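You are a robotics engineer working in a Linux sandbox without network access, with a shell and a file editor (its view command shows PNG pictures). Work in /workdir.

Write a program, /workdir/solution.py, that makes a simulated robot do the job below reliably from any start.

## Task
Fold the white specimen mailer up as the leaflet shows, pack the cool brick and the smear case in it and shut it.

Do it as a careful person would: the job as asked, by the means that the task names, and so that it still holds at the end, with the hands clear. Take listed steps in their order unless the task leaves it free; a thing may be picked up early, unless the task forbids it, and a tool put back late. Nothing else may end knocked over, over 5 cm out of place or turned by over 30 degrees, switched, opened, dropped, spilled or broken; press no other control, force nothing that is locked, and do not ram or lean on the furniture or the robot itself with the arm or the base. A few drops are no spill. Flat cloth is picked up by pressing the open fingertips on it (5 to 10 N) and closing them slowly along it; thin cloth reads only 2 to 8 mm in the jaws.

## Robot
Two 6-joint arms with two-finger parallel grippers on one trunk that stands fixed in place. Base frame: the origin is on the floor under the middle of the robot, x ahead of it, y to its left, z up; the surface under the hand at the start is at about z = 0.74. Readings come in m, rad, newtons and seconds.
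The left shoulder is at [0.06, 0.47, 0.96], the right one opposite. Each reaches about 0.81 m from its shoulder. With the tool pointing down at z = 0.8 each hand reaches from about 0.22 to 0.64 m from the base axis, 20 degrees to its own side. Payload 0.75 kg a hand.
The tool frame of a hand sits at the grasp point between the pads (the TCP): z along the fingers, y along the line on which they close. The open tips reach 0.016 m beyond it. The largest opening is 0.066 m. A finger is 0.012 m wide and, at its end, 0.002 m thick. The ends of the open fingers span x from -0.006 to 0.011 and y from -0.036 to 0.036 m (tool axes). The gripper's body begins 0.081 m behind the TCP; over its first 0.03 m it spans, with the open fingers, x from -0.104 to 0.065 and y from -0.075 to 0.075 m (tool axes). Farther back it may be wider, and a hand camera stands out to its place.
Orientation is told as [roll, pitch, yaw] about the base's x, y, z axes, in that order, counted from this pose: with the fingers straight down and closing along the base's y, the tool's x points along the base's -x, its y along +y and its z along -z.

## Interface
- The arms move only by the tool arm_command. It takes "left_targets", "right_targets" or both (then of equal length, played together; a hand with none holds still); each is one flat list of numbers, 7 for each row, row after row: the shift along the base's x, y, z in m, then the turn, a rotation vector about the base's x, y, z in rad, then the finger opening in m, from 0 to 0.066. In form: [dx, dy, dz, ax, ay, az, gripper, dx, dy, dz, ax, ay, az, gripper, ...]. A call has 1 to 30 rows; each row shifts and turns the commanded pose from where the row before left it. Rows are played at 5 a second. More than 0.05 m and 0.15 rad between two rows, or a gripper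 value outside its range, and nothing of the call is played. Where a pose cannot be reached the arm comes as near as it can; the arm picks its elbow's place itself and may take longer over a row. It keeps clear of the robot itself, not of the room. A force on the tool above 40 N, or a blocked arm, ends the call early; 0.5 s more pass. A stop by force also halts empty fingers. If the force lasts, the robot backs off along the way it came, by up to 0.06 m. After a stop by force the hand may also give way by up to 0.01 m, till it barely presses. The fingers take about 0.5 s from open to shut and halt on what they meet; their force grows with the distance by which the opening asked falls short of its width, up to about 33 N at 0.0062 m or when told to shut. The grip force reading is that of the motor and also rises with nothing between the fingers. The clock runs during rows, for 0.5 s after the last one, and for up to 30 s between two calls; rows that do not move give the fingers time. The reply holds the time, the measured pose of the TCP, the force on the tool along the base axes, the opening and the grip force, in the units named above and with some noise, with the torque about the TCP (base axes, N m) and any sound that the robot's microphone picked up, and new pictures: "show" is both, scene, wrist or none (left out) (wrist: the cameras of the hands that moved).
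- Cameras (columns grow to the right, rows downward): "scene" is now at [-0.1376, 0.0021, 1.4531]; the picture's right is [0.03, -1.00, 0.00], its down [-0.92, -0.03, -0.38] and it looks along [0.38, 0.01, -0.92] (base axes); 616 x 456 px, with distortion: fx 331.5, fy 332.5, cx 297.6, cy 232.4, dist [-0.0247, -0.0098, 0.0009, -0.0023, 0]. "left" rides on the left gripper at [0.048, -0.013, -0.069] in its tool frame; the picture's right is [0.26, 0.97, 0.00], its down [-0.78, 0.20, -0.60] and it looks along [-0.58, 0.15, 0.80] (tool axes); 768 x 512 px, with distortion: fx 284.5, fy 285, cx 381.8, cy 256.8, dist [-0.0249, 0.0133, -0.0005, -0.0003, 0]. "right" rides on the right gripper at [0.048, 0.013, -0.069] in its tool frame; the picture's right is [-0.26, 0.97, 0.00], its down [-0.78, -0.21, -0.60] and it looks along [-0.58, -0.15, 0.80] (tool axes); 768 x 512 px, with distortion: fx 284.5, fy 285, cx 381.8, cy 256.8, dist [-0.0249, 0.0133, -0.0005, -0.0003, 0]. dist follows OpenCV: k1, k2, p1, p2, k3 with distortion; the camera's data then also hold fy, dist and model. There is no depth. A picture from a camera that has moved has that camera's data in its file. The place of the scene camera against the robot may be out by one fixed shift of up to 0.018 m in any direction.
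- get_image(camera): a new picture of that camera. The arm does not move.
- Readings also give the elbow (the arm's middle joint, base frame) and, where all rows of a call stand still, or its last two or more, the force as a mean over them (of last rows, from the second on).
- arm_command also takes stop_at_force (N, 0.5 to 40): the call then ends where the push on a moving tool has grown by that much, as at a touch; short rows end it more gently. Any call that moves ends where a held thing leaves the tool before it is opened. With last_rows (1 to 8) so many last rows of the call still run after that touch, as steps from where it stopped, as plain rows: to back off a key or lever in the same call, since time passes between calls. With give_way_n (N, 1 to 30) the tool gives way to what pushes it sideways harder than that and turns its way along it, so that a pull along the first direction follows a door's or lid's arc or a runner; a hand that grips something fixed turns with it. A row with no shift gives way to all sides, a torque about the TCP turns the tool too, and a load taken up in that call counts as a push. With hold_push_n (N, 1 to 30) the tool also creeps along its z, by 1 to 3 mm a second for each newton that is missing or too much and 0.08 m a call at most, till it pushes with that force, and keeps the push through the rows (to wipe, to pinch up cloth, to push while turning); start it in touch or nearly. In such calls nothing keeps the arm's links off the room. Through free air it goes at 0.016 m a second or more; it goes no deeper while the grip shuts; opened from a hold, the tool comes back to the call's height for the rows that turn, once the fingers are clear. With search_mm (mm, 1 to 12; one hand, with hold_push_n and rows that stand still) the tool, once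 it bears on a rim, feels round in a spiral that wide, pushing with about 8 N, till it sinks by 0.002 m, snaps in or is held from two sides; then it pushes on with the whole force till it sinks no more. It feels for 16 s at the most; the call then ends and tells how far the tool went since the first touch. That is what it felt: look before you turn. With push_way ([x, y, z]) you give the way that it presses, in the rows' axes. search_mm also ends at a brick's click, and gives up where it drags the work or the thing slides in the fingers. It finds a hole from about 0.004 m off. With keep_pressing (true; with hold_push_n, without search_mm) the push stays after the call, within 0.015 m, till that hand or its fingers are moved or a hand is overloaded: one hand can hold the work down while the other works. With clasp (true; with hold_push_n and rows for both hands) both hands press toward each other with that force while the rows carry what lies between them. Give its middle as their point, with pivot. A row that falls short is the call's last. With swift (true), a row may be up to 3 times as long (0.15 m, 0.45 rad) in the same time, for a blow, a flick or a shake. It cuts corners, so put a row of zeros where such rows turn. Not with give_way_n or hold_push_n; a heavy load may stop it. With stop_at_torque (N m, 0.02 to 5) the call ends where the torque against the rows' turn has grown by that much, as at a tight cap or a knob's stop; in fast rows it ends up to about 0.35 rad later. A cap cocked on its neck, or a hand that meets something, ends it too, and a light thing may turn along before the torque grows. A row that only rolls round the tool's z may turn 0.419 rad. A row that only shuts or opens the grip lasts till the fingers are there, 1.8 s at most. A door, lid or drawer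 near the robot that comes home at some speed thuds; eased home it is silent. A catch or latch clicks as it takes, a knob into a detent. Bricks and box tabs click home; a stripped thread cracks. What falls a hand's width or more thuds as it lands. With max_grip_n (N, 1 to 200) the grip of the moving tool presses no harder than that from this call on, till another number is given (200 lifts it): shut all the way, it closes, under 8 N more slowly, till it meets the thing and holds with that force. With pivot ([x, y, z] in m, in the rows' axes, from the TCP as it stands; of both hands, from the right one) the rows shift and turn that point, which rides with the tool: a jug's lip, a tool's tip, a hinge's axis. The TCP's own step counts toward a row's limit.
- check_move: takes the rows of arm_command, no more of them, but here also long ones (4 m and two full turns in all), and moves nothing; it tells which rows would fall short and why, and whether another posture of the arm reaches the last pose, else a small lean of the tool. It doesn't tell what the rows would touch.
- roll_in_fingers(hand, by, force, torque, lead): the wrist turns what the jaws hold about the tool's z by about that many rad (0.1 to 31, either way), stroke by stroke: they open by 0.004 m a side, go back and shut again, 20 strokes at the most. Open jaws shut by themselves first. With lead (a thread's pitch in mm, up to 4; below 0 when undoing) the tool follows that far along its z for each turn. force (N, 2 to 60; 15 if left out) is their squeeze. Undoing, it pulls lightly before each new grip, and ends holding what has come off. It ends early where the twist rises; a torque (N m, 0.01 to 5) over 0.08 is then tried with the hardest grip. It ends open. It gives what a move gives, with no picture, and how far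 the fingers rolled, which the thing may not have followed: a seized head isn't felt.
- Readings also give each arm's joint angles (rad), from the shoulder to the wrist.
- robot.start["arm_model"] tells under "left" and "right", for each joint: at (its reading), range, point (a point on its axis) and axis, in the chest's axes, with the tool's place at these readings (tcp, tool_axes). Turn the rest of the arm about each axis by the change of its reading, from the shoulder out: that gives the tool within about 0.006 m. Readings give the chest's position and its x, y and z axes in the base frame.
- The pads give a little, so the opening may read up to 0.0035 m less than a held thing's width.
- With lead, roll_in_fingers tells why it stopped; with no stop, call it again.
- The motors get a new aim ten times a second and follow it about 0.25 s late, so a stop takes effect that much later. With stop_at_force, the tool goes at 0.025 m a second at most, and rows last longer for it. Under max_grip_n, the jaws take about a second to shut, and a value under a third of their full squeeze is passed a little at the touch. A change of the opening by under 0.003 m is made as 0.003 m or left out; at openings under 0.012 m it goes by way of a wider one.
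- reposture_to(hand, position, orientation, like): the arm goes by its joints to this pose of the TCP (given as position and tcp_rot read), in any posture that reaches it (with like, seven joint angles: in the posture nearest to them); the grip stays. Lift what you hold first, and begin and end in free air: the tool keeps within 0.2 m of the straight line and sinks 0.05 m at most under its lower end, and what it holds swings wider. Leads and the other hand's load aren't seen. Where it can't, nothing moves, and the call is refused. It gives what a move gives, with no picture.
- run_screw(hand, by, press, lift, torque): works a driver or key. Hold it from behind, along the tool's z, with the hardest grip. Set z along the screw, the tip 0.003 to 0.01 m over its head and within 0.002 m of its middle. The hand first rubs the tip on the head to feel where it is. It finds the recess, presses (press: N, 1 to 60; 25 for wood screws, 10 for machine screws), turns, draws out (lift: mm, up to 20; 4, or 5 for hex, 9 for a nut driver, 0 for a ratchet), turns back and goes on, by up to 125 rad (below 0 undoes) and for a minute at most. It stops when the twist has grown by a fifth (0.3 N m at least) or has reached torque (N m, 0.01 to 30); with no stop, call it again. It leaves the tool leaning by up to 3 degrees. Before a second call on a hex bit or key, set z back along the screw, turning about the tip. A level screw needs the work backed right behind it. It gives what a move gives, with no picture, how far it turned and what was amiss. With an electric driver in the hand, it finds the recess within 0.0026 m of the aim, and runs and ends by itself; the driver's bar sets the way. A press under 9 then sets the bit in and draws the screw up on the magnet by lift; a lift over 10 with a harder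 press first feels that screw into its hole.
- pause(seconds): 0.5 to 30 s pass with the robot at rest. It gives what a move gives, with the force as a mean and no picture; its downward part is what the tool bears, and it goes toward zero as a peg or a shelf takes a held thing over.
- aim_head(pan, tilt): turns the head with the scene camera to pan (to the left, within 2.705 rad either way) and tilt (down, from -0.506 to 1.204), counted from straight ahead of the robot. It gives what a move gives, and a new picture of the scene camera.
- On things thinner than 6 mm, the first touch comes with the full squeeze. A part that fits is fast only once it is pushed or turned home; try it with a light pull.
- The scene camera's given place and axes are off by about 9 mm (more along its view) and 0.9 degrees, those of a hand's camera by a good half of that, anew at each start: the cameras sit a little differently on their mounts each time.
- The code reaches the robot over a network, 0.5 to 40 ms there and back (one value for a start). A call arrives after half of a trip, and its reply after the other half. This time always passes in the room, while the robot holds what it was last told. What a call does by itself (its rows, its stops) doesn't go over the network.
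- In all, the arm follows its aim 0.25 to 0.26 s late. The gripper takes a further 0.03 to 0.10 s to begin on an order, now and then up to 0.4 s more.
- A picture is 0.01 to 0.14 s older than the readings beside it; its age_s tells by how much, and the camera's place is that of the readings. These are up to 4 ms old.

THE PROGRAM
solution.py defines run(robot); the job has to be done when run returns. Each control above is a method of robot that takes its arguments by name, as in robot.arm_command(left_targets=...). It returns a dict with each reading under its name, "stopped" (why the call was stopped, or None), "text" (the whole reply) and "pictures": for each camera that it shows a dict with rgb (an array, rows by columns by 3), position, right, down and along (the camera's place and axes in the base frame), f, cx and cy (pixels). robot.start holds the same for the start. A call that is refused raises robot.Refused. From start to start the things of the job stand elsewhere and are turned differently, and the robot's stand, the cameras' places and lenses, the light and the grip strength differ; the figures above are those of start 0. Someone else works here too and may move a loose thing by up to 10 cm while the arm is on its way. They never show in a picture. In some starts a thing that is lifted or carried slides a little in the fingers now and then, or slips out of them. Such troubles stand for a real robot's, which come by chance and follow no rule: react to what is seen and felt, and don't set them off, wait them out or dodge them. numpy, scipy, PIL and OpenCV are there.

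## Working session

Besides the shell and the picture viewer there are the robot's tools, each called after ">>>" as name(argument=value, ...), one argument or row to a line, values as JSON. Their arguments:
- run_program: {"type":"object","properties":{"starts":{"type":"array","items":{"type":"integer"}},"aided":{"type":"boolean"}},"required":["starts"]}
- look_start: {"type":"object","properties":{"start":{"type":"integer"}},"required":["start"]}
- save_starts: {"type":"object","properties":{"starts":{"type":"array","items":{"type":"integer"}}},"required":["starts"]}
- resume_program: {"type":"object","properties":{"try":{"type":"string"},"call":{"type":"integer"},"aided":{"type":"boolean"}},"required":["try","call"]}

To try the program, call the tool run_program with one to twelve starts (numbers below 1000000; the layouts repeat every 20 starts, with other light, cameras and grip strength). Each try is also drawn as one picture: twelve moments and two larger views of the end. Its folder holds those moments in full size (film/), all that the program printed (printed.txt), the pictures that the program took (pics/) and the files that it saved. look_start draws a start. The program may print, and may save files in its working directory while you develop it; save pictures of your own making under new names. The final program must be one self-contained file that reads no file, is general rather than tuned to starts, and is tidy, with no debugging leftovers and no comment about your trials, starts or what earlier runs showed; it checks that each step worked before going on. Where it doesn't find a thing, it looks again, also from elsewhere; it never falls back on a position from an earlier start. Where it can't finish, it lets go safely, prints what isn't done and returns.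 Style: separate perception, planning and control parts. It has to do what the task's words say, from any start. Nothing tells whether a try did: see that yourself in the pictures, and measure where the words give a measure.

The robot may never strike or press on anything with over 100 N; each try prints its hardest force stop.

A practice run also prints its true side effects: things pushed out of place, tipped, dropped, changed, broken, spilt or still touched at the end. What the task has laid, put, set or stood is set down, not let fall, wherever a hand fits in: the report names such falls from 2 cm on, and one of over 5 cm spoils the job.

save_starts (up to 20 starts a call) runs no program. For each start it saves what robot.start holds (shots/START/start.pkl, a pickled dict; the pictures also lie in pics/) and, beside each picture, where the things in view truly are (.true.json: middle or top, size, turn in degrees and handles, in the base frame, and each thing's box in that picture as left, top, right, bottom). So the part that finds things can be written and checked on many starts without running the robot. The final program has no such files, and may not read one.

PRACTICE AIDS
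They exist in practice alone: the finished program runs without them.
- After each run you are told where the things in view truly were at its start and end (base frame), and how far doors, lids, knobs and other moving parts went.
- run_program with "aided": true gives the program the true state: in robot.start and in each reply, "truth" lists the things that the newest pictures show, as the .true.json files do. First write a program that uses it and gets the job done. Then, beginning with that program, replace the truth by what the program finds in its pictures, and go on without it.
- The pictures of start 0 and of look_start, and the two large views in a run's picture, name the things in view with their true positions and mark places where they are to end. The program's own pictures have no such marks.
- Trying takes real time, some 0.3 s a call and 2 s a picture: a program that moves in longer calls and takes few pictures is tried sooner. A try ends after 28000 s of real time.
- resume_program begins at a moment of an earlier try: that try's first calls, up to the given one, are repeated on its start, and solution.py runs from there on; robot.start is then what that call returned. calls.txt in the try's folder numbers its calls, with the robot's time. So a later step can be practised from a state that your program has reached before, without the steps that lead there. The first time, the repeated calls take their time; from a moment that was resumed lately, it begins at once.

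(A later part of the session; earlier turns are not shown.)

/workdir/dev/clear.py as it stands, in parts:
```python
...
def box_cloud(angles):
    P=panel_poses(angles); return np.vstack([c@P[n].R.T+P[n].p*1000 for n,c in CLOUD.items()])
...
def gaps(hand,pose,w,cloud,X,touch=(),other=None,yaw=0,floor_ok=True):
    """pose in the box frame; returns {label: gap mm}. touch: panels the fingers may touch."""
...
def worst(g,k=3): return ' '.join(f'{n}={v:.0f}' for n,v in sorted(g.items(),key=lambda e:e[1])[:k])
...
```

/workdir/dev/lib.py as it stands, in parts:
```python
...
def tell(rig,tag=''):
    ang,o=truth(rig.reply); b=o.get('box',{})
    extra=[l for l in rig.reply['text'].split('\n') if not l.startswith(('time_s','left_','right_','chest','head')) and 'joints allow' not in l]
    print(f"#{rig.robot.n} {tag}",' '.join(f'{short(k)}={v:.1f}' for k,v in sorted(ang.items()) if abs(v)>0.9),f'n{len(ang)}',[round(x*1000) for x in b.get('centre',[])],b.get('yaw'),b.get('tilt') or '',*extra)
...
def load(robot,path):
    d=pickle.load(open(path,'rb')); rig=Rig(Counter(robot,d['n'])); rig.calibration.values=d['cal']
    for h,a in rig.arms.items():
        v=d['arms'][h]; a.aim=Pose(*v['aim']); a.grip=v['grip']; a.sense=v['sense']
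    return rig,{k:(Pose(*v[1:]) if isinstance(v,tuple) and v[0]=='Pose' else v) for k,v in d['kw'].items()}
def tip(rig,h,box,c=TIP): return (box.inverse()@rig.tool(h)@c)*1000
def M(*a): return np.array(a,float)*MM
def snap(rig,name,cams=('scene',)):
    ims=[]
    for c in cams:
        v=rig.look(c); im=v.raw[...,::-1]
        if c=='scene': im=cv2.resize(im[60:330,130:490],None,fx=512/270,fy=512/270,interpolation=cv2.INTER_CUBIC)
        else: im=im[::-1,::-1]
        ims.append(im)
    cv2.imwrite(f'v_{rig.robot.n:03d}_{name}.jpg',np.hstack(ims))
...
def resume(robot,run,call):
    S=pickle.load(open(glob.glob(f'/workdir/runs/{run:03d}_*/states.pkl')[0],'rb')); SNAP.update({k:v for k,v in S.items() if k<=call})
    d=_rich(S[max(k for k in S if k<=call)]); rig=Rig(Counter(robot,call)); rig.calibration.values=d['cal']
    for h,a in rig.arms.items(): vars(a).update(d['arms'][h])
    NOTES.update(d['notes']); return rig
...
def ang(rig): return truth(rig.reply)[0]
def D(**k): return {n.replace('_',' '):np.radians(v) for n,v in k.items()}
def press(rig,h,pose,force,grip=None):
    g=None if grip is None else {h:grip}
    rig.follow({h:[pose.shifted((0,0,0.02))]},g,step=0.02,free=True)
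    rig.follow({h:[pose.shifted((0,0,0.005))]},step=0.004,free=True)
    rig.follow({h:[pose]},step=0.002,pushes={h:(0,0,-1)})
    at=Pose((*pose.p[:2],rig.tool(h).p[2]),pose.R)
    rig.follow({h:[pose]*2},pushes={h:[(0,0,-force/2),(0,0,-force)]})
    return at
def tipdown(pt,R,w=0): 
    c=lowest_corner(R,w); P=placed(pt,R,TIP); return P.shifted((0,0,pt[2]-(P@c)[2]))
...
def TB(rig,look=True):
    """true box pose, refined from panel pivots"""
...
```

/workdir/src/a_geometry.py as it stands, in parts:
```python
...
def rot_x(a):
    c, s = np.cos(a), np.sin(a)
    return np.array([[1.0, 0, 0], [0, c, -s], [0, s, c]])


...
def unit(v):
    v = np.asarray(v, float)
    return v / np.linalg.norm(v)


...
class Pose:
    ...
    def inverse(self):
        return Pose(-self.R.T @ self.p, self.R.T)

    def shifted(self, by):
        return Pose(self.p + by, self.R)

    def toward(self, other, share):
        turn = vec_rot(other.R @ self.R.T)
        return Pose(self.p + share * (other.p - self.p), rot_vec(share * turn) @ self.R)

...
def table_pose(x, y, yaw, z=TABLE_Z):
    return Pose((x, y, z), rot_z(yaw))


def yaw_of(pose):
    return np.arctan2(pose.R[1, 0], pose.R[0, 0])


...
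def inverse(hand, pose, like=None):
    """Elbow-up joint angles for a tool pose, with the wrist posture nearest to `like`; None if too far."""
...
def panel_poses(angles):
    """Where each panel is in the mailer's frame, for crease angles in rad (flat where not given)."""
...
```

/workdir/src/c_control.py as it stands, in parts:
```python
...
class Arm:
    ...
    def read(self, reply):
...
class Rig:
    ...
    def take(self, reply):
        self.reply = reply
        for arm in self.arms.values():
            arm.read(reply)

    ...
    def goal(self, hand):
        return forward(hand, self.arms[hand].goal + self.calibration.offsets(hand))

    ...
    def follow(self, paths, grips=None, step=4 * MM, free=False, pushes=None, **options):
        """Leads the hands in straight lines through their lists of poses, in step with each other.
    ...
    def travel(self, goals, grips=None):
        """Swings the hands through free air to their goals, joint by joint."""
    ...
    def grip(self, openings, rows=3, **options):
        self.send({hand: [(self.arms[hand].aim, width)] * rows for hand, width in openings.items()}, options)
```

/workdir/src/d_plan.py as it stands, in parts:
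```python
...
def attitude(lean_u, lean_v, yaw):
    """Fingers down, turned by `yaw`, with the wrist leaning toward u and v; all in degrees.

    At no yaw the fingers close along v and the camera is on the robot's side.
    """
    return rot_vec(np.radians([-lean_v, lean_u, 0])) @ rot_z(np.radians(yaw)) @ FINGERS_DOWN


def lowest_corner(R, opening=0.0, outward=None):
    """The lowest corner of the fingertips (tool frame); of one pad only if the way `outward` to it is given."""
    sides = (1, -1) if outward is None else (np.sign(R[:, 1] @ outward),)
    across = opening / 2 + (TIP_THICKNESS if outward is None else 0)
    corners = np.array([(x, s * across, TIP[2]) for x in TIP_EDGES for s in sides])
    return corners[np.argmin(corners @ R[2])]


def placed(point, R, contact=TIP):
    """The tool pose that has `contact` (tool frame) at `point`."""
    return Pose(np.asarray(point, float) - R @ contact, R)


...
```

View /tmp/a.png

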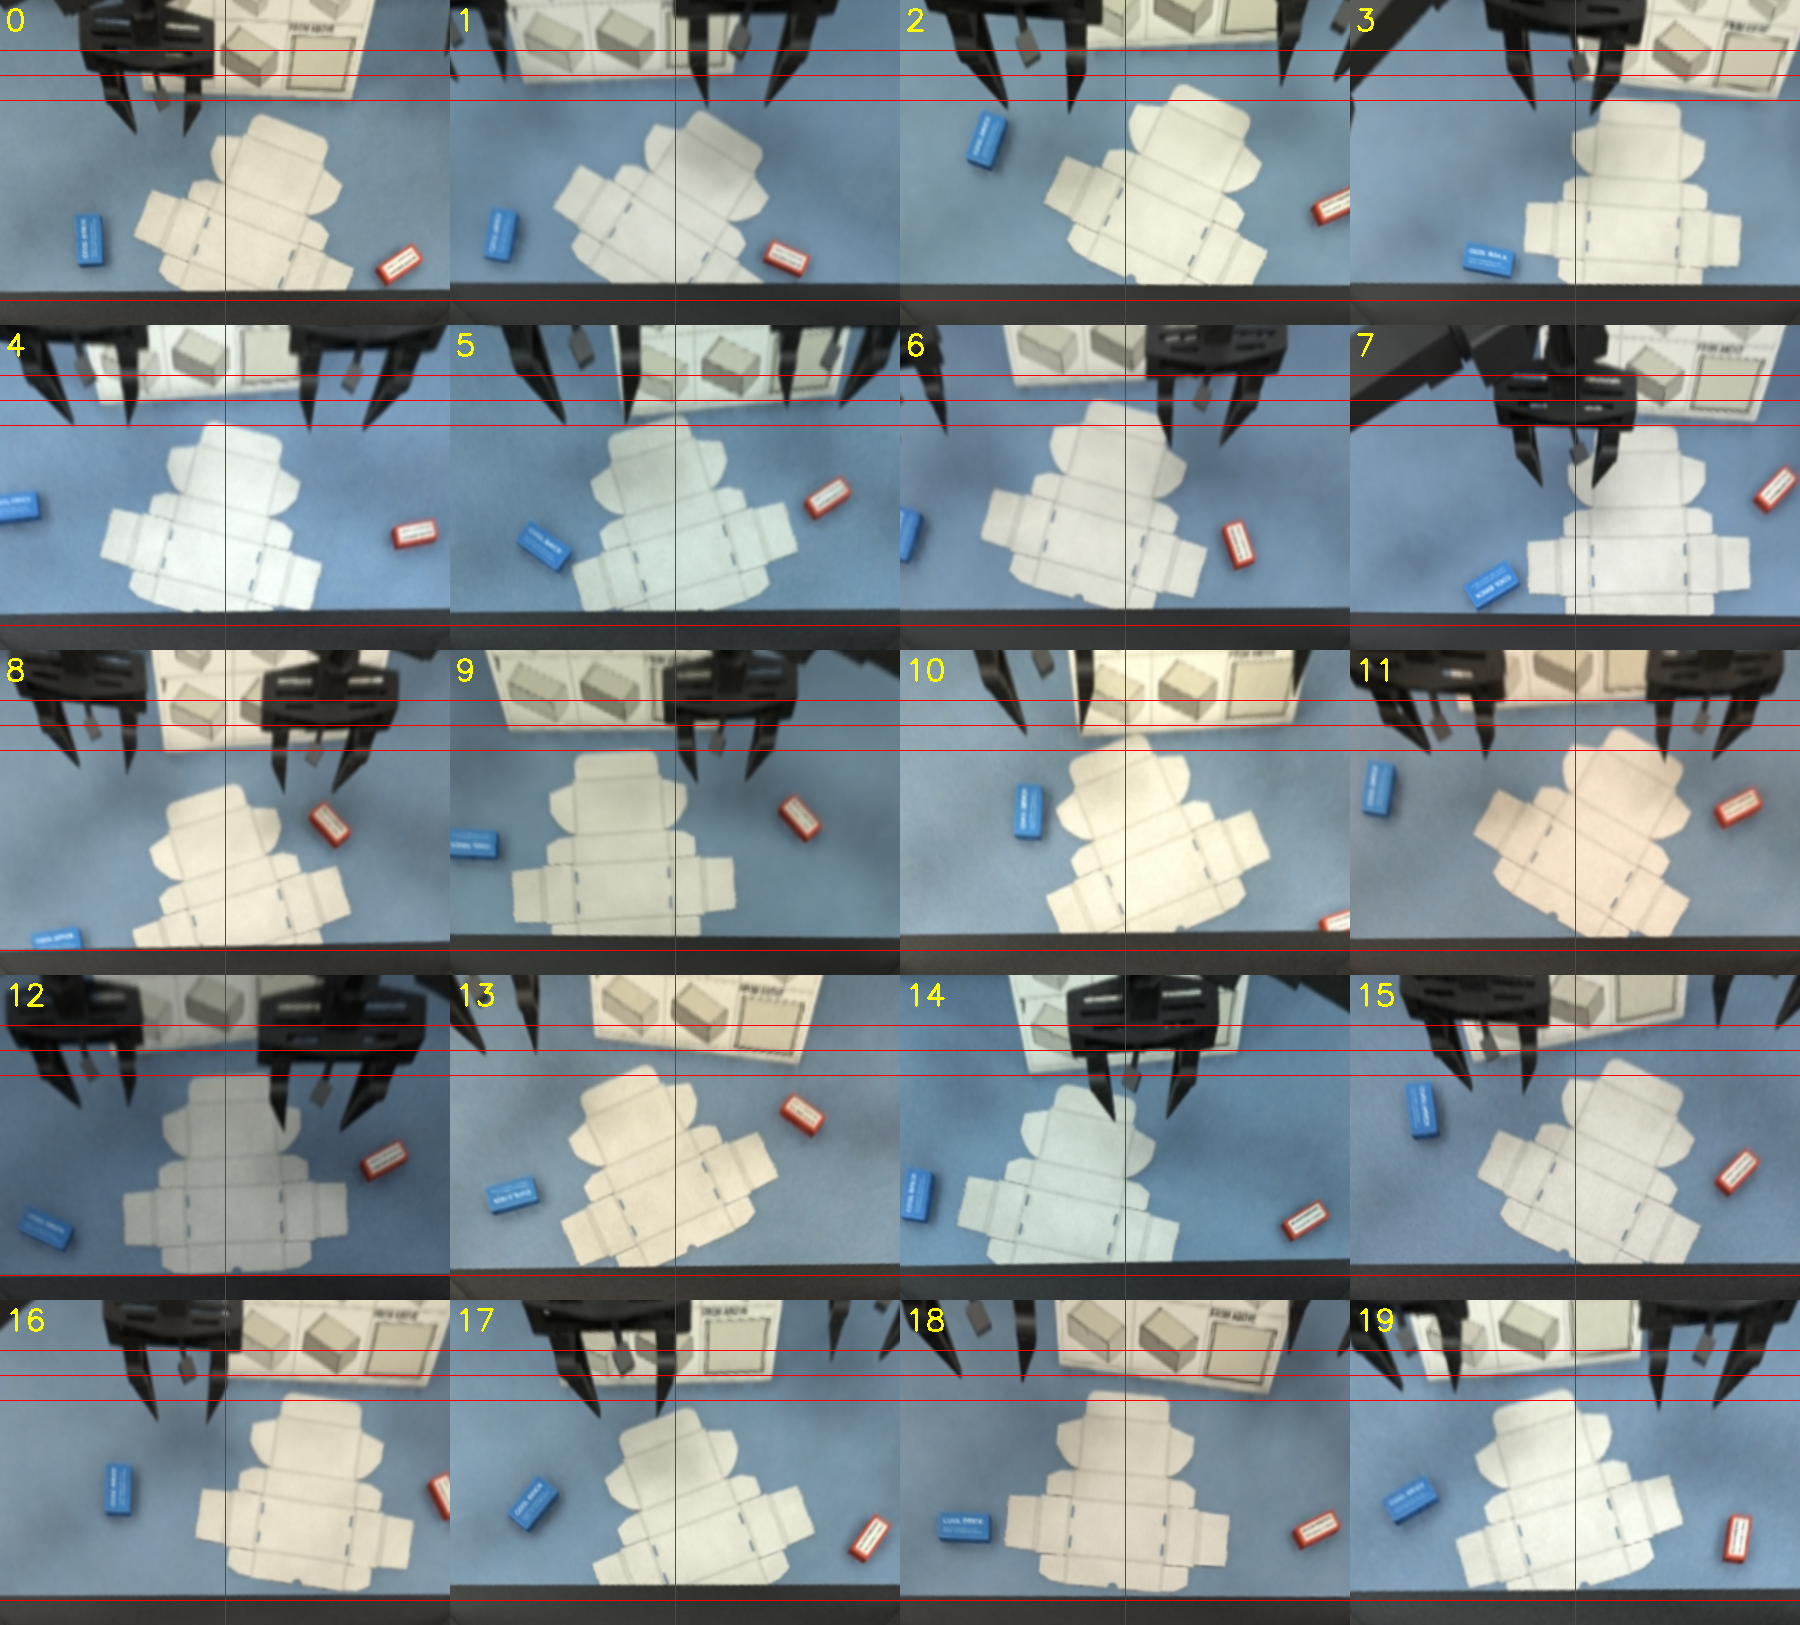

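```bash
cd /workdir; cat runs/031_start12/solution.py; echo ------; cat runs/031_start12/printed.txt; echo -----; cat runs/033_start12/solution.py; cat runs/033_start12/printed.txt | head -30
```

```text
exec(open('/workdir/dev/lib.py').read())
def run(robot):
    rig=resume(robot,30,59); B=NOTES['B']
    def st(t,h,c=TIP): tell(rig,f"{t} {tip(rig,h,B,c)} {rig.arms[h].force}")
    H=tipdown(M(0,15,2.8),attitude(-14,22,90))
    R0=attitude(8,-22,70); C=lowest_corner(R0,OPEN,(1,0,0))
    c0=M(211,-108,0); n=np.array([np.cos(.34),-np.sin(.34),0])
    def R(out,th=0,lid=0):
        P=panel_poses(D(back=th,lid=lid))['lid']
        return B@placed(P@(c0+n*out*MM),rot_y(-np.radians(0.0*(th+lid)))@R0,C)
    rig.look('scene')
    P=10
    def push(th,lid,P=P): 
        c=panel_poses(D(back=th,lid=lid))['lid']@c0; d=M(56.5,-40,0)-c
        return B.R@unit(d)*P
    rig.follow({'right':[R(0)]*2,'left':[B@H]},step=0.002,pushes={'right':push(0,0)+(0,0,-3),'left':-0.4*push(0,0)+(0,0,-14)}); st('in','right',C)
    for th in (3,6,10,15,20,25,30,40,50,60,70,80):
        lid=min(0.8*th,10+0.2*th)
        rig.follow({'right':[R(0,th,lid)]},step=0.005,pushes={'right':push(th,lid)}); st(th,'right',C)
        if th in (15,60): snap(rig,'up',('scene','right'))
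    rig.take(rig.robot.pause(seconds=10))
    rig.follow({'right':[R(0,50,5),R(10,40,0),R(25,35,0)]},step=0.005); st('off','right',C); snap(rig,'off',('scene','right'))
------
#61 in [ 208.8  -106.47    1.31] [20.1 -0.5 -0.6]  n12 [334, 5, 741] -88.0 
#62 3 [ 204.99 -108.06    9.54] [16.6 -1.6 -2.4] back=2.0 lid=1.5 RW=1.8 n12 [332, 6, 741] -89.0 
#63 6 [ 203.93 -108.31   20.99] [12.2 -2.2 -0.7] back=4.3 lid=4.4 RW=3.0 n12 [332, 6, 741] -89.0 
#64 10 [ 199.89 -107.89   39.64] [17.6 -0.3 -0.5] back=8.0 lid=9.3 RW=5.7 n12 [332, 6, 741] -89.0 
#65 15 [ 193.61 -107.88   57.33] [16.7  0.2  0.1] back=12.0 lid=13.6 RW=8.2 n12 [332, 6, 741] -89.0 
#68 20 [ 186.64 -107.74   70.37] [14.5 -0.7  0. ] back=14.0 lid=18.8 RW=10.6 n12 [332, 6, 741] -89.0 
#69 25 [ 176.44 -107.54   81.86] [11.9 -1.5  1.6] back=12.5 lid=30.2 RW=10.7 n12 [332, 6, 741] -89.0 
#70 30 [134.04 -68.17  88.63] [ 5.8  5.7 -1.9] lid=9.0 n12 [332, 6, 741] -89.0 
#71 40 [121.89 -83.1  106.3 ] [ 6.5  4.9 -1.6] lid=9.0 n12 [332, 6, 741] -89.0 
#72 50 [103.   -87.79 121.22] [ 5.2  4.8 -0.9] lid=9.0 n12 [332, 5, 741] -89.0 
#73 60 [ 81.07 -95.23 133.11] [ 5.7  4.3 -0.8] lid=9.0 n12 [332, 5, 741] -89.0 
#76 70 [  58.05 -100.25  139.56] [ 4.9  4.1 -1.4] lid=9.0 n12 [332, 5, 741] -89.0 
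#77 80 [  35.11 -104.77  140.77] [ 4.1  3.4 -0.8] lid=9.0 n12 [332, 5, 741] -89.0 
#80 off [ 204.29 -118.39  102.19] [-7.8 -4.1 -0.5] lid=9.0 n12 [333, 5, 741] -89.0 
-----
exec(open('/workdir/dev/lib.py').read())
def run(robot):
    rig=resume(robot,31,80); rig.look('scene'); B=NOTES['B']
    B=Pose(B.p+(-0.003,0.001,0),rot_z(-0.012)@B.R); NOTES['B']=B
    def st(t,h,c=TIP): tell(rig,f"{t} {tip(rig,h,B,c)} {rig.arms[h].force}")
    W=0.026
    def R(th,out=0,lid=None):
        lid=9+min(0.4*th,8) if lid is None else lid; P=panel_poses(D(back=th,lid=lid))['lid']; c=P@(M(211,-108,0)+out*M(.94,-.33,0)); phi=th+lid
        R0=attitude(np.interp(phi,(10,60,100,170),(10,20,20,20)),np.interp(phi,(10,60,100,170),(-38,-32,-30,-25)),np.interp(phi,(10,90),(70,90)))
        C=lowest_corner(R0,W,(1,0,0)); C=np.array([3.5*MM,C[1],C[2]])
        a=placed(c,R0,C-M(0,0,13)); b=placed(P@M(197,-104,0),R0,C)
        T=b.toward(a,np.interp(phi,(50,70),(1,0)))
        low=(T@lowest_corner(R0,W))[2]
        return B@T.shifted((0,0,max(0,0.001-low)))
    def push(th): return B.R@rot_y(-np.radians(th+8))@np.array([-np.interp(th,(0,30,50),(3,2.5,0)),0,0])
    rig.travel({"right":R(0,12).shifted((0,0,0.03))},{"right":W})
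    rig.follow({'right':[R(0,12)]},step=0.004,free=True); st('ready','right')
    for th in (0,10,20,30,45,60,75):
        rig.follow({'right':[R(th)]},step=0.005,pushes={'right':push(th)}); st(th,'right')
    snap(rig,'up',('scene','right'))
    rig.follow({'right':[R(t) for t in (60,45,35)]},step=0.008); st('back','right')
    H2=B@tipdown(M(0,180,2.8),attitude(0,25,90),OPEN)
    rig.follow({'left':[rig.goal('left').shifted((0,0,0.03))]},step=0.01,free=True)
    rig.follow({'left':[H2.shifted((0,0,0.04))]},{'left':OPEN},step=0.02,free=True)
    press(rig,'left',H2,16); st('hold','left')
    for th in (50,70,90,110,130,145,155):
        rig.follow({'right':[R(th-10),R(th)]},step=0.008); st(th,'right')
    snap(rig,'over',('scene','right'))
    rig.take(rig.robot.pause(seconds=12)); st('held','right')
    rig.follow({'right':[R(t) for t in (140,120,100,80,70,60)]},step=0.01); st('off','right'); snap(rig,'off',('scene','right'))
#83 ready [208.73 -97.83  13.62] [-7.3 -4.6  2.5] lid=8.4 n12 [333, 5, 741] -89.0 
#84 0 [196.67 -97.17  14.6 ] [12.   4.1 -0.7] lid=10.7 n12 [333, 5, 741] -89.0 
#85 10 [185.77 -99.23  41.6 ] [ 4.  -0.2 -3.8] back=4.3 lid=21.6 RW=1.3 n12 [333, 5, 741] -89.0 
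#86 20 [ 168.28 -101.83   68.69] [ 3.5  0.9 -2. ] back=10.1 lid=31.7 RW=2.8 n12 [333, 5, 741] -89.0 
#87 30 [ 154.14 -102.8    88.8 ] [ 8.5  3.8 -4.1] back=18.8 lid=32.6 RW=3.1 n12 [333, 5, 741] -89.0 
#88 45 [ 124.23 -104.22  117.51] [ 9.1  5.6 -2.6] back=34.3 lid=33.6 RW=3.8 n12 [333, 5, 741] -89.0 
#89 60 [  93.75 -106.97  135.62] [ 7.8  4.  -1.8] back=49.3 lid=32.6 RW=4.4 n12 [333, 5, 741] -89.0 
#90 75 [  60.3  -107.21  144.24] [ 4.9  2.  -2.7] back=64.2 lid=31.4 RW=5.2 n12 [333, 5, 741] -89.0 
#93 back [ 148.64 -100.84  105.02] [-6.7 -2.4  0.3] back=34.4 lid=17.6 RW=2.0 n12 [333, 5, 741] -89.0 
#99 hold [  0.99 179.79   5.23] [ 5.3 -6.6 19. ] back=31.7 lid=16.4 RW=1.6 n12 [327, 10, 742] -91.0 
#100 50 [ 116.22 -104.46  126.65] [ 7.8  3.7 -1.5] back=44.3 lid=19.8 RW=1.6 n12 [326, 10, 742] -91.0 
#101 70 [  71.18 -104.86  144.55] [ 6.7  4.4 -1.8] back=59.8 lid=25.2 RW=2.1 n12 [326, 10, 742] -91.0 
#102 90 [  22.21 -104.65  145.66] [ 6.5  4.4 -0.3] lid=29.4 RW=5.9 n12 [326, 10, 742] -91.0 
#103 110 [ -23.83 -104.58  130.26] [ 5.6  3.9 -0.9] lid=29.4 RW=6.1 n12 [326, 10, 742] -91.0 
#104 130 [ -61.29 -102.81   98.46] [ 1.1 -0.8  3.7] lid=29.3 RW=6.3 n12 [326, 10, 742] -91.0 
#105 145 [ -81.83 -103.11   68.12] [1.  1.9 3.8] lid=29.2 RW=6.9 n12 [326, 10, 742] -91.0 
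#106 155 [ -87.37 -103.54   45.33] [1.8 0.8 3.2] LBE=-4.0 RBE=-4.0 RW=12.0 n12 [326, 10, 742] -91.0 
#109 held [ -88.41 -103.96   44.4 ] [1.9 0.5 3.2] LBE=-7.1 RBE=-7.1 RW=11.0 n12 [326, 10, 742] -91.0 
#110 off [  90.49 -104.22  135.67] [-4.2 -4.   0.7] back=64.1 LBE=-1.3 lid=18.1 RBE=-1.3 n12 [326, 10, 742] -91.0 
```

```bash
cd /workdir; cat >> dev/lib.py <<'E'
exec(open('/workdir/dev/clear.py').read())
class Dev:
    """shorthand for experiments; lengths mm, angles deg, poses in the box frame"""
    def __init__(s,rig):
        s.rig=rig; s.B=NOTES.get('B'); s.A=NOTES.get('A',{}); NOTES['B']=lambda:s.B; NOTES['A']=lambda:s.A
    def see(s):
        s.B=TB(s.rig); s.A.update(ang(s.rig)); print('box',(s.B.p[:2]*1000).round(1),round(np.degrees(yaw_of(s.B)),1)); return s.B
    def st(s,t,h=None,c=TIP): tell(s.rig,f"{t} "+(f"{tip(s.rig,h,s.B,c).round(1)} F{s.rig.arms[h].force.round(0)} w{s.rig.arms[h].width*1000:.1f}" if h else ''))
    def up(s,h,d=40,grip=None): s.rig.follow({h:[s.rig.goal(h).shifted((0,0,d*MM))]},None if grip is None else {h:grip},step=0.02,free=True)
    def hold(s,h,u,v,R,w=0,F=14,above=50):
        H=s.B@tipdown(M(u,v,2.8),R,w)
        s.rig.travel({h:H.shifted((0,0,above*MM))},{h:w}); press(s.rig,h,H,F); return H
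E
cat > solution.py <<'E'
exec(open('/workdir/dev/lib.py').read())
def run(robot):
    rig,_=load(robot,'/workdir/runs/006_start12/s0.pkl'); d=Dev(rig); B=d.see()
    G=table_pose(0.305,0.02,np.radians(-15),B.p[2])
    for k in range(2):
        H={h:tipdown(M(0,125*SIDE[h],2.8),attitude(0,15*SIDE[h],90*SIDE[h])) for h in HANDS}
        rig.travel({h:(B@H[h]).shifted((0,0,0.03)) for h in HANDS},{h:0 for h in HANDS})
        rig.follow({h:[(B@H[h]).shifted((0,0,0.005))] for h in HANDS},step=0.008,free=True)
        rig.follow({h:[B@H[h]]*2 for h in HANDS},step=0.002,pushes={h:[(0,0,-1),(0,0,-7)] for h in HANDS}); d.st('down','left')
        way={h:unit((G@H[h]).p-(B@H[h]).p) for h in HANDS}
        rig.follow({h:[B.toward(G,s)@H[h] for s in (0.02,0.33,0.66,1,1)] for h in HANDS},step=0.005,pushes={h:[2.5*way[h]+(0,0,-7)]*4+[(0,0,-4)] for h in HANDS}); d.st('dragged','left')
        rig.follow({h:[rig.goal(h).shifted((0,0,0.004)),rig.goal(h).shifted((0,0,0.03))] for h in HANDS},step=0.01,free=True)
        B=d.see()
        if B.gap(G)[0]<0.008 and B.gap(G)[1]<0.05: break
    R0=attitude(8,-22,70); C=lowest_corner(R0,OPEN,(1,0,0)); c0=M(211,-108,0); n=np.array([np.cos(.34),-np.sin(.34),0])
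    def R(out,th=0,lid=0): return d.B@placed(panel_poses(D(back=th,lid=lid))['lid']@(c0+n*out*MM),R0,C)
    rig.travel({'right':R(6).shifted((0,0,0.05))},{'right':OPEN})
    H=d.hold('left',0,15,attitude(-5,22,90),above=30); B=d.see()
    press(rig,'right',R(6),3); d.st('down','right',C)
    def push(th,lid,P=10): return B.R@unit(M(56.5,-40,0)-panel_poses(D(back=th,lid=lid))['lid']@c0)*P
    rig.follow({'right':[R(0)]*2,'left':[H]},step=0.002,pushes={'right':push(0,0)+(0,0,-3),'left':-0.4*push(0,0)+(0,0,-14)}); d.st('in','right',C)
    for th in (3,6,10,15,20,23):
        lid=min(0.8*th,10+0.2*th)
        rig.follow({'right':[R(0,th,lid)]},step=0.005,pushes={'right':push(th,lid)}); d.st(th,'right',C)
    rig.take(rig.robot.pause(seconds=5)); d.st('held')
    rig.follow({'right':[R(10,23,14),R(25,23,14)],'left':[H]},step=0.005,pushes={'left':(0,0,-14)}); d.see(); d.st('off'); snap(rig,'off',('scene','right'))
E
```

```text
(no output)
```

>>> resume_program(
  try="runs/006_start12",
  call=49,
  aided=true,
)

```text
start 12: the program ran to its end; ended at 130 s after 37 calls; force stops 0; side effects: post box is still touched; picture: runs/036_start12/film.png
truly, at the start (base frame, m): white specimen mailer middle [0.336, 0.004, 0.741], turned -88.0 degrees; cool brick middle [0.305, 0.377, 0.748], turned -115.0 degrees; white specimen mailer inside top [0.34, 0.004, 0.743], turned -88.0 degrees; smear case middle [0.434, -0.285, 0.748], turned 118.0 degrees; white specimen mailer left inner wall middle [0.328, 0.195, 0.741], turned to 0.0 degrees (shut 90.0, open 0.0); white specimen mailer left wall top middle [0.329, 0.164, 0.741], turned to 0.0 degrees (shut 90.0, open 0.0); white specimen mailer left outer wall middle [0.331, 0.131, 0.741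], turned to -0.0 degrees (shut 90.0, open 0.0); white specimen mailer left back ear middle [0.415, 0.127, 0.741], turned to 0.0 degrees (shut 90.0, open 0.0); white specimen mailer left front ear middle [0.247, 0.12, 0.741], turned to -0.0 degrees (shut 90.0, open 0.0); white specimen mailer left lid wing middle [0.502, 0.119, 0.741], turned to 0.0 degrees (shut 90.0, open 0.0); white specimen mailer right front ear middle [0.257, -0.119, 0.741], turned to -0.0 degrees (shut 90.0, open 0.0); white specimen mailer back wall middle [0.421, 0.007, 0.741], turned to -0.0 degrees (shut 90.0, open 0.0); white specimen mailer right outer wall middle [0.341, -0.123, 0.741], turned to -0.0 degrees (shut 90.0, open 0.0); white specimen mailer front wall middle [0.251, 0.0, 0.741], turned to 0.0 degrees (shut 90.0, open 0.0); white specimen mailer right wall top middle [0.342, -0.156, 0.741], turned to 0.0 degrees (shut 90.0, open 0.0); white specimen mailer right inner wall middle [0.344, -0.188, 0.741], turned to 0.0 degrees (shut 90.0, open 0.0)
truly, at the end (base frame, m): white specimen mailer middle [0.305, 0.021, 0.741], turned -105.0 degrees; cool brick middle [0.305, 0.377, 0.748], turned -115.0 degrees; white specimen mailer inside top [0.309, 0.02, 0.743], turned -105.0 degrees; smear case middle [0.434, -0.285, 0.748], turned 118.0 degrees; white specimen mailer front wall middle [0.223, 0.043, 0.742], turned to 0.0 degrees (shut 90.0, open 0.0); white specimen mailer back wall middle [0.388, 0.0, 0.741], turned to -0.0 degrees (shut 90.0, open 0.0); white specimen mailer right lid wing middle [0.44, -0.126, 0.76], turned to -0.5 degrees (shut 90.0, open 0.0); white specimen mailer left outer wall middle [0.338, 0.145, 0.742], turned to 0.1 degrees (shut 90.0, open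 0.0); white specimen mailer left front ear middle [0.254, 0.159, 0.742], turned to 0.0 degrees (shut 90.0, open 0.0); white specimen mailer left back ear middle [0.417, 0.116, 0.742], turned to 0.0 degrees (shut 90.0, open 0.0); white specimen mailer left wall top middle [0.346, 0.176, 0.742], turned to 0.1 degrees (shut 90.0, open 0.0); white specimen mailer tuck flap middle [0.539, -0.04, 0.787], turned to -0.0 degrees (shut 90.0, open 0.0); white specimen mailer lid middle [0.466, -0.021, 0.76], turned to 19.7 degrees (shut 90.0, open 0.0); white specimen mailer right outer wall middle [0.273, -0.102, 0.742], turned to 0.0 degrees (shut 90.0, open 0.0); white specimen mailer right back ear middle [0.357, -0.116, 0.742], turned to 0.0 degrees (shut 90.0, open 0.0); white specimen mailer left inner wall middle [0.354, 0.207, 0.742], turned to -0.0 degrees (shut 90.0, open 0.0)
truly, parts that move: white specimen mailer left inner wall turns from 90 (shut) to 0 (open) degrees: 0 at the start, 0 to 0 on the way, -0 at the end; white specimen mailer left wall top turns from 90 (shut) to 0 (open) degrees: 0 at the start, 0 to 0.1 on the way, 0.1 at the end; white specimen mailer left outer wall turns from 90 (shut) to 0 (open) degrees: -0 at the start, -0 to 0.1 on the way, 0.1 at the end; white specimen mailer left back ear turns from 90 (shut) to 0 (open) degrees: 0 at the start, 0 to 0 on the way, 0 at the end; white specimen mailer left front ear turns from 90 (shut) to 0 (open) degrees: -0 at the start, -0 to -0 on the way, 0 at the end; white specimen mailer left lid wing turns from 90 (shut) to 0 (open) degrees: 0 at the start, 0 to 0 on the way, 0 at the end; white specimen mailer right front ear turns from 90 (shut) to 0 (open) degrees: -0 at the start, -0 to -0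 on the way, 0 at the end; white specimen mailer back wall turns from 90 (shut) to 0 (open) degrees: -0 at the start, -0 to 11.8 on the way, -0 at the end
box [337.5   4. ] 2.3
#53 down [  0.  126.6   4.4] F[ 0. -0. 14.] w0.0  n12 [336, 4, 741] -88.0 
#54 dragged [  4.4 139.6   4.4] F[-3.  4.  9.] w0.0  n12 [312, 18, 741] -101.0 
box [313.1  17.4] -10.8
#59 down [ -0.6 123.8   4.5] F[ 1. -1. 11.] w0.0  n12 [312, 18, 741] -101.0 
#60 dragged [  1.4 125.6   4.6] F[-1.  2.  8.] w0.0  n12 [307, 20, 741] -104.0 
box [308.5  20. ] -14.2
box [308.5  20.2] -14.1
#74 down [ 217.  -110.1    0.9] F[-4. -5.  6.] w65.1  n12 [307, 20, 741] -104.0 
#75 in [ 210.2 -108.4    1.2] F[17. -6. -0.] w65.9  n12 [307, 21, 741] -104.0 
#76 3 [ 207.7 -109.8   12.2] F[14. -6. -2.] w65.9 back=2.2 lid=2.7 RW=1.9 n12 [305, 21, 741] -105.0 
#77 6 [ 206.4 -109.4   23.4] F[13. -4. -3.] w65.9 back=4.6 lid=5.2 RW=3.6 n12 [305, 21, 741] -105.0 
#78 10 [ 202.8 -109.6   39.3] F[13. -5. -2.] w65.9 back=7.8 lid=9.3 RW=6.0 n12 [305, 21, 741] -105.0 
#79 15 [ 195.9 -109.1   58.2] F[12. -5.  1.] w65.9 back=11.8 lid=14.3 RW=9.1 n12 [305, 21, 741] -105.0 
#80 20 [ 185.7 -109.1   72.2] F[10. -4.  1.] w65.9 back=9.8 lid=27.3 RW=12.3 n12 [305, 21, 741] -105.0 
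#81 23 [ 177.9 -108.7   77.4] F[ 9. -4.  0.] w65.9 back=5.5 lid=38.8 RW=13.0 n12 [305, 21, 741] -105.0 
#82 held  back=1.0 lid=47.9 RW=13.0 n12 [305, 21, 741] -105.0 
box [306.9  21.2] -14.6
#84 off  lid=19.7 n12 [305, 21, 741] -105.0
```

```bash
cd /workdir; sed -n 10,16p runs/036_start12/calls.txt | cut -c1-150; cat > /tmp/t.py <<'E'
exec(open('/workdir/dev/lib.py').read())
cl=box_cloud({})
H=tipdown(M(170,10,2.8),attitude(-15,30,90))
for yaw in (0,180):
  for lv,w in ((-18,26),(-50,66),(-50,30)):
    R=attitude(-8,lv,yaw); C=lowest_corner(R,w*MM,(0,-1,0)); P=placed(M(180,-137,0),R,C)
    print(yaw,lv,worst(gaps('right',P,w,cl,0.305,('right wing','lid'),('left',H,0),-15),5), inverse('right',table_pose(0.305,0.02,-0.26)@P))
print(worst(gaps('left',H,0,cl,0.305,('lid',),None,-15),5))
E
python3 /tmp/t.py
```

```text
10 16.9 s arm_command
11 17.8 s arm_command
12 17.8 s get_image
13 22.2 s arm_command
14 23.2 s arm_command
15 23.2 s get_image
16 26.0 s arm_command
0 -18 sing=27 f+/tuck=36 f-/tuck=49 joints=55 cam/RBE=57 [0.65 0.65 1.72 0.19 0.45 0.75]
0 -50 body/table=28 sing=43 f+/tuck=45 f-/tuck=45 cam/RBE=54 [ 0.49  0.64  2.    2.02  0.55 -1.13]
0 -50 body/table=14 f+/tuck=45 f-/tuck=45 sing=46 joints=52 [ 0.47  0.67  2.02  2.06  0.58 -1.2 ]
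180 -18 sing=26 f-/tuck=35 f+/tuck=49 joints=55 lump/RI=56 [ 0.66  0.64  1.74  0.19  0.43 -2.38]
180 -50 body/table=26 lump/RI=41 sing=43 f+/tuck=45 f-/tuck=45 [0.51 0.63 2.02 2.05 0.55 1.99]
180 -50 body/table=12 lump/RI=29 cam/table=44 f+/tuck=45 f-/tuck=45 [0.48 0.66 2.03 2.09 0.59 1.92]
joints=17 lump/table=26 f+/back=27 body/back=30 lump/LBE=31
```

```bash
cd /workdir; sed -n '48,66p' runs/036_start12/calls.txt | cut -c1-100; wc -l runs/036_start12/calls.txt
cat > solution.py <<'E'
exec(open('/workdir/dev/lib.py').read())
def run(robot):
    rig=resume(robot,36,62); d=Dev(rig); B=d.see()
    W=0.026; R0=attitude(-12,-18,0); C=lowest_corner(R0,W,(0,-1,0))
    def R(out,th=0): return d.B@placed(panel_poses(D(right_wing=th))['right wing']@M(182,-136.6-out,0),R0,C)
    rig.travel({'right':R(6).shifted((0,0,0.05))},{'right':W})
    H=d.hold('left',175,10,attitude(-15,30,90),F=16,above=30); B=d.see()
    press(rig,'right',R(5),3); d.st('down','right',C)
    def push(th,P=9): return B.R@rot_x(-np.radians(th))@np.array([0,P,0])
    rig.follow({'right':[R(0)]*2,'left':[H]},step=0.002,pushes={'right':push(0)+(0,0,-3),'left':-0.4*push(0)+(0,0,-16)}); d.st('in','right',C)
    for th in (5,10,20,30,40,50):
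        rig.follow({'right':[R(0,th)]},step=0.003,pushes={'right':push(th)}); d.st(th,'right',C)
    rig.follow({'right':[R(0,50),R(0,50).shifted(B.R@M(0,-25,0))],'left':[H]},step=0.005,pushes={'left':(0,0,-16)},free=['right']); d.see(); d.st('off','right',C); snap(rig,'off',('scene','right'))
E
```

```text
48 74.8 s get_image
49 76.3 s arm_command
50 76.4 s get_image
51 80.5 s arm_command
52 82.2 s arm_command
53 83.7 s arm_command
54 87.9 s arm_command
55 89.2 s arm_command
56 89.2 s get_image
57 90.6 s arm_command
58 91.9 s arm_command
59 93.3 s arm_command
60 95.4 s arm_command
61 96.7 s arm_command
62 96.8 s get_image
63 103.3 s arm_command
64 104.1 s arm_command
65 105.8 s arm_command
66 106.5 s arm_command
86 runs/036_start12/calls.txt
```

>>> resume_program(
  try="runs/036_start12",
  call=62,
  aided=true,
)

```text
start 12: the program ran to its end; ended at 122 s after 23 calls; force stops 0; side effects: post box lid is still touched; picture: runs/037_start12/film.png
truly, at the start (base frame, m): white specimen mailer middle [0.336, 0.004, 0.741], turned -88.0 degrees; cool brick middle [0.305, 0.377, 0.748], turned -115.0 degrees; white specimen mailer inside top [0.34, 0.004, 0.743], turned -88.0 degrees; smear case middle [0.434, -0.285, 0.748], turned 118.0 degrees; white specimen mailer left inner wall middle [0.328, 0.195, 0.741], turned to 0.0 degrees (shut 90.0, open 0.0); white specimen mailer left wall top middle [0.329, 0.164, 0.741], turned to 0.0 degrees (shut 90.0, open 0.0); white specimen mailer left outer wall middle [0.331, 0.131, 0.741], turned to -0.0 degrees (shut 90.0, open 0.0); white specimen mailer left back ear middle [0.415, 0.127, 0.741], turned to 0.0 degrees (shut 90.0, open 0.0); white specimen mailer left front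 ear middle [0.247, 0.12, 0.741], turned to -0.0 degrees (shut 90.0, open 0.0); white specimen mailer left lid wing middle [0.502, 0.119, 0.741], turned to 0.0 degrees (shut 90.0, open 0.0); white specimen mailer right front ear middle [0.257, -0.119, 0.741], turned to -0.0 degrees (shut 90.0, open 0.0); white specimen mailer back wall middle [0.421, 0.007, 0.741], turned to -0.0 degrees (shut 90.0, open 0.0); white specimen mailer right outer wall middle [0.341, -0.123, 0.741], turned to -0.0 degrees (shut 90.0, open 0.0); white specimen mailer front wall middle [0.251, 0.0, 0.741], turned to 0.0 degrees (shut 90.0, open 0.0); white specimen mailer right wall top middle [0.342, -0.156, 0.741], turned to 0.0 degrees (shut 90.0, open 0.0); white specimen mailer right inner wall middle [0.344, -0.188, 0.741], turned to 0.0 degrees (shut 90.0, open 0.0)
truly, at the end (base frame, m): white specimen mailer middle [0.308, 0.02, 0.742], turned -104.0 degrees; cool brick middle [0.305, 0.377, 0.748], turned -115.0 degrees; white specimen mailer inside top [0.312, 0.019, 0.743], turned -104.0 degrees; smear case middle [0.434, -0.285, 0.748], turned 118.0 degrees; white specimen mailer lid middle [0.472, -0.021, 0.741], turned to 0.0 degrees (shut 90.0, open 0.0); white specimen mailer right lid wing middle [0.447, -0.126, 0.743], turned to 4.5 degrees (shut 90.0, open 0.0); white specimen mailer tuck flap middle [0.55, -0.04, 0.741], turned to 0.0 degrees (shut 90.0, open 0.0); white specimen mailer back wall middle [0.391, 0.0, 0.741], turned to -0.0 degrees (shut 90.0, open 0.0); white specimen mailer left lid wing middle [0.499, 0.084, 0.741], turned to 0.0 degrees (shut 90.0, open 0.0); white specimen mailer right back ear middle [0.361, -0.116, 0.742], turned to 0.0 degrees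 (shut 90.0, open 0.0); white specimen mailer left back ear middle [0.418, 0.116, 0.742], turned to 0.0 degrees (shut 90.0, open 0.0); white specimen mailer right outer wall middle [0.277, -0.103, 0.741], turned to -0.0 degrees (shut 90.0, open 0.0); white specimen mailer right wall top middle [0.269, -0.135, 0.742], turned to 0.1 degrees (shut 90.0, open 0.0); white specimen mailer right inner wall middle [0.262, -0.166, 0.742], turned to -0.0 degrees (shut 90.0, open 0.0); white specimen mailer left outer wall middle [0.339, 0.144, 0.742], turned to 0.0 degrees (shut 90.0, open 0.0); white specimen mailer left wall top middle [0.346, 0.175, 0.742], turned to 0.1 degrees (shut 90.0, open 0.0)
truly, parts that move: white specimen mailer left inner wall turns from 90 (shut) to 0 (open) degrees: 0 at the start, 0 to 0 on the way, -0 at the end; white specimen mailer left wall top turns from 90 (shut) to 0 (open) degrees: 0 at the start, 0 to 0.1 on the way, 0.1 at the end; white specimen mailer left outer wall turns from 90 (shut) to 0 (open) degrees: -0 at the start, -0 to -0 on the way, 0 at the end; white specimen mailer left back ear turns from 90 (shut) to 0 (open) degrees: 0 at the start, 0 to 0 on the way, 0 at the end; white specimen mailer left front ear turns from 90 (shut) to 0 (open) degrees: -0 at the start, -0 to -0 on the way, 0 at the end; white specimen mailer left lid wing turns from 90 (shut) to 0 (open) degrees: 0 at the start, 0 to 0 on the way, 0 at the end; white specimen mailer right front ear turns from 90 (shut) to 0 (open) degrees: -0 at the start, -0 to -0 on the way, 0 at the end; white specimen mailer back wall turns from 90 (shut) to 0 (open) degrees: -0 at the start, -0 to -0 on the way, -0 at the end
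box [308.5  20. ] -14.2
box [309.6  20. ] -14.2
#74 down [ 181.7 -139.9    1.2] F[-4. -2.  8.] w26.1  n12 [308, 20, 742] -104.0 
#75 in [ 181.1 -134.9    1.4] F[ -9. -15.   8.] w27.7  n12 [308, 20, 742] -104.0 
#76 5 [ 181.  -134.7    2.5] F[ -3. -10.  -4.] w27.7 RW=1.1 n12 [308, 20, 741] -104.0 
#77 10 [ 181.5 -133.7    7. ] F[ -2. -10.  -3.] w27.7 RW=6.6 n12 [308, 20, 742] -104.0 
#78 20 [ 181.7 -132.    16.5] F[-0. -9. -3.] w27.3 RW=18.2 n12 [308, 20, 742] -104.0 
#79 30 [ 163.9 -111.7   27.1] F[ 0.  0. -4.] w26.1 RW=4.5 n12 [308, 20, 742] -104.0 
#80 40 [ 165.4 -111.2   31.9] F[ 1.  0. -2.] w26.1 RW=4.5 n12 [308, 20, 742] -104.0 
#81 50 [ 167.1 -109.4   35.3] F[-0. -1. -2.] w26.1 RW=4.5 n12 [308, 20, 742] -104.0 
box [309.5  20.4] -14.0
#83 off [ 181.3 -146.    38.6] F[ 4.  4. -3.] w26.1 RW=4.5 n12 [308, 20, 742] -104.0
```

```bash
cd /workdir; cat > solution.py <<'E'
exec(open('/workdir/dev/lib.py').read())
def run(robot):
    rig=resume(robot,37,74); d=Dev(rig); B=d.B
    W=0.026; R0=attitude(-12,-18,0); C=lowest_corner(R0,W,(0,-1,0))
    def R(out,th=0): return d.B@placed(panel_poses(D(right_wing=th))['right wing']@M(182,-136.6-out,0),R0,C)
    H=rig.goal('left')
    def push(th,P=13): return B.R@rot_x(-np.radians(th))@np.array([0,P,0])
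    rig.follow({'right':[R(0)]*2,'left':[H]},step=0.002,pushes={'right':push(0)+(0,0,-3),'left':-0.4*push(0)+(0,0,-20)}); d.st('in','right',C)
    for th in (10,20,30,40,50):
        rig.follow({'right':[R(0,th)]},step=0.004,pushes={'right':push(th)}); d.st(th,'right',C)
    rig.follow({'right':[R(0,50),R(0,50).shifted(B.R@M(0,-25,0))],'left':[H]},step=0.005,pushes={'left':(0,0,-16)},free=['right']); d.see(); d.st('off','right',C); snap(rig,'off',('scene','right'))
E
```

```text
(no output)
```

>>> resume_program(
  try="runs/037_start12",
  call=74,
  aided=true,
)

```text
start 12: the program ran to its end; ended at 121 s after 10 calls; force stops 0; side effects: post box lid is still touched; picture: runs/038_start12/film.png
truly, at the start (base frame, m): white specimen mailer middle [0.336, 0.004, 0.741], turned -88.0 degrees; cool brick middle [0.305, 0.377, 0.748], turned -115.0 degrees; white specimen mailer inside top [0.34, 0.004, 0.743], turned -88.0 degrees; smear case middle [0.434, -0.285, 0.748], turned 118.0 degrees; white specimen mailer left inner wall middle [0.328, 0.195, 0.741], turned to 0.0 degrees (shut 90.0, open 0.0); white specimen mailer left wall top middle [0.329, 0.164, 0.741], turned to 0.0 degrees (shut 90.0, open 0.0); white specimen mailer left outer wall middle [0.331, 0.131, 0.741], turned to -0.0 degrees (shut 90.0, open 0.0); white specimen mailer left back ear middle [0.415, 0.127, 0.741], turned to 0.0 degrees (shut 90.0, open 0.0); white specimen mailer left front ear middle [0.247, 0.12, 0.741], turned to -0.0 degrees (shut 90.0, open 0.0); white specimen mailer left lid wing middle [0.502, 0.119, 0.741], turned to 0.0 degrees (shut 90.0, open 0.0); white specimen mailer right front ear middle [0.257, -0.119, 0.741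], turned to -0.0 degrees (shut 90.0, open 0.0); white specimen mailer back wall middle [0.421, 0.007, 0.741], turned to -0.0 degrees (shut 90.0, open 0.0); white specimen mailer right outer wall middle [0.341, -0.123, 0.741], turned to -0.0 degrees (shut 90.0, open 0.0); white specimen mailer front wall middle [0.251, 0.0, 0.741], turned to 0.0 degrees (shut 90.0, open 0.0); white specimen mailer right wall top middle [0.342, -0.156, 0.741], turned to 0.0 degrees (shut 90.0, open 0.0); white specimen mailer right inner wall middle [0.344, -0.188, 0.741], turned to 0.0 degrees (shut 90.0, open 0.0)
truly, at the end (base frame, m): white specimen mailer middle [0.306, 0.022, 0.742], turned -104.0 degrees; cool brick middle [0.305, 0.377, 0.748], turned -115.0 degrees; white specimen mailer inside top [0.31, 0.021, 0.743], turned -104.0 degrees; smear case middle [0.434, -0.285, 0.748], turned 118.0 degrees; white specimen mailer lid middle [0.471, -0.018, 0.741], turned to 0.0 degrees (shut 90.0, open 0.0); white specimen mailer right lid wing middle [0.446, -0.124, 0.744], turned to 5.5 degrees (shut 90.0, open 0.0); white specimen mailer tuck flap middle [0.549, -0.038, 0.742], turned to 0.1 degrees (shut 90.0, open 0.0); white specimen mailer back wall middle [0.39, 0.002, 0.742], turned to -0.0 degrees (shut 90.0, open 0.0); white specimen mailer left lid wing middle [0.498, 0.087, 0.742], turned to 0.1 degrees (shut 90.0, open 0.0); white specimen mailer right back ear middle [0.359, -0.114, 0.742], turned to 0.0 degrees (shut 90.0, open 0.0); white specimen mailer left back ear middle [0.417, 0.118, 0.742], turned to 0.0 degrees (shut 90.0, open 0.0); white specimen mailer right outer wall middle [0.276, -0.101, 0.742], turned to 0.0 degrees (shut 90.0, open 0.0);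 white specimen mailer right wall top middle [0.268, -0.133, 0.742], turned to 0.1 degrees (shut 90.0, open 0.0); white specimen mailer left outer wall middle [0.337, 0.146, 0.742], turned to 0.0 degrees (shut 90.0, open 0.0); white specimen mailer right inner wall middle [0.26, -0.164, 0.742], turned to -0.0 degrees (shut 90.0, open 0.0); white specimen mailer left wall top middle [0.345, 0.177, 0.742], turned to 0.1 degrees (shut 90.0, open 0.0)
truly, parts that move: white specimen mailer left inner wall turns from 90 (shut) to 0 (open) degrees: 0 at the start, 0 to 0 on the way, -0 at the end; white specimen mailer left wall top turns from 90 (shut) to 0 (open) degrees: 0 at the start, 0 to 0.1 on the way, 0.1 at the end; white specimen mailer left outer wall turns from 90 (shut) to 0 (open) degrees: -0 at the start, -0 to -0 on the way, 0 at the end; white specimen mailer left back ear turns from 90 (shut) to 0 (open) degrees: 0 at the start, 0 to 0 on the way, 0 at the end; white specimen mailer left front ear turns from 90 (shut) to 0 (open) degrees: -0 at the start, -0 to -0 on the way, 0 at the end; white specimen mailer left lid wing turns from 90 (shut) to 0 (open) degrees: 0 at the start, 0 to 0.1 on the way, 0.1 at the end; white specimen mailer right front ear turns from 90 (shut) to 0 (open) degrees: -0 at the start, -0 to -0 on the way, 0 at the end; white specimen mailer back wall turns from 90 (shut) to 0 (open) degrees: -0 at the start, -0 to -0 on the way, -0 at the end
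#75 in [ 181.3 -133.6    1.5] F[-10. -18.   7.] w28.1  n12 [308, 21, 742] -104.0 
#76 10 [ 181.2 -132.9    4.7] F[ -2. -13.  -3.] w28.5 RW=4.0 n12 [308, 21, 742] -104.0 
#77 20 [ 181.3 -131.5   14.8] F[ -1. -12.  -3.] w27.7 RW=15.6 n12 [308, 21, 742] -104.0 
#78 30 [ 180.9 -128.7   22.5] F[ 1. -3. -4.] w26.9 RW=17.2 n12 [308, 21, 742] -104.0 
#79 40 [ 158.1 -106.4   29.8] F[ 0. -0. -3.] w26.1 RW=5.5 n12 [308, 21, 742] -104.0 
#80 50 [ 161.  -105.4   34.6] F[-0. -1. -3.] w26.1 RW=5.5 n12 [308, 21, 742] -104.0 
box [307.8  22.4] -13.8
#82 off [ 184.2 -147.8   38.5] F[ 4.  4. -2.] w26.1 RW=5.5 n12 [306, 22, 742] -104.0
```

```bash
cd /workdir; cat > solution.py <<'E'
exec(open('/workdir/dev/lib.py').read())
def run(robot):
    rig=resume(robot,36,80); d=Dev(rig); B=d.B
    H=rig.goal('left'); T=rig.goal('right')
    rig.follow({'right':[T,T.shifted(B.R@M(22,-8,0)),T.shifted(B.R@M(25,-45,0))],'left':[H]},step=0.006,pushes={'left':(0,0,-14)},free=['right']); B=d.see(); d.st('off')
    U=178
    def G(back,lid,wing,depth,ramp,w):
        """lower pad's point `depth` from its tip at the wing's lower edge"""
        return d.B@panel_poses(D(back=back,lid=lid,right_wing=wing))['right wing']@placed(M(U,-136.6,0),attitude(0,ramp-90,0),M(3.5,-w/2,16.5-depth))
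    R=attitude(0,-58,0)
    def E(v,z): return d.B@placed(M(U,v,z),R,M(3.5,-33,16.5))
    rig.travel({'right':E(-150,30)},{'right':OPEN})
    rig.follow({'right':[E(-146,8)]},step=0.008,free=True)
    rig.follow({'right':[E(-143,2.5)]},step=0.003,free=True); d.st('low','right',M(3.5,-33,16.5))
    rig.follow({'right':[E(-123,2.5)]},step=0.004); d.st('under','right',M(3.5,-33,16.5)); snap(rig,'under',('scene','right'))
    for a in ((5,12,5,17,25,66),(12,15,8,20,15,66),(22,15,8,25,8,66),(30,15,8,30,3,66),(40,15,8,30,0,30),(45,14,8,30,0,8)):
        rig.follow({'right':[G(*a)]},{'right':a[-1]*MM},step=0.005); d.st(a,'right')
    rig.grip({'right':0}); d.st('pinch','right'); snap(rig,'pinch',('scene','right'))
    for a in ((50,5,4,30,0,2.8),(60,-5,0,30,0,2.8),(68,-15,0,30,0,2.8),(70,-25,0,30,0,2.8)):
        rig.follow({'right':[G(*a)]},step=0.005); d.st(a,'right')
    snap(rig,'up',('scene','right'))
E
```

```text
(no output)
```

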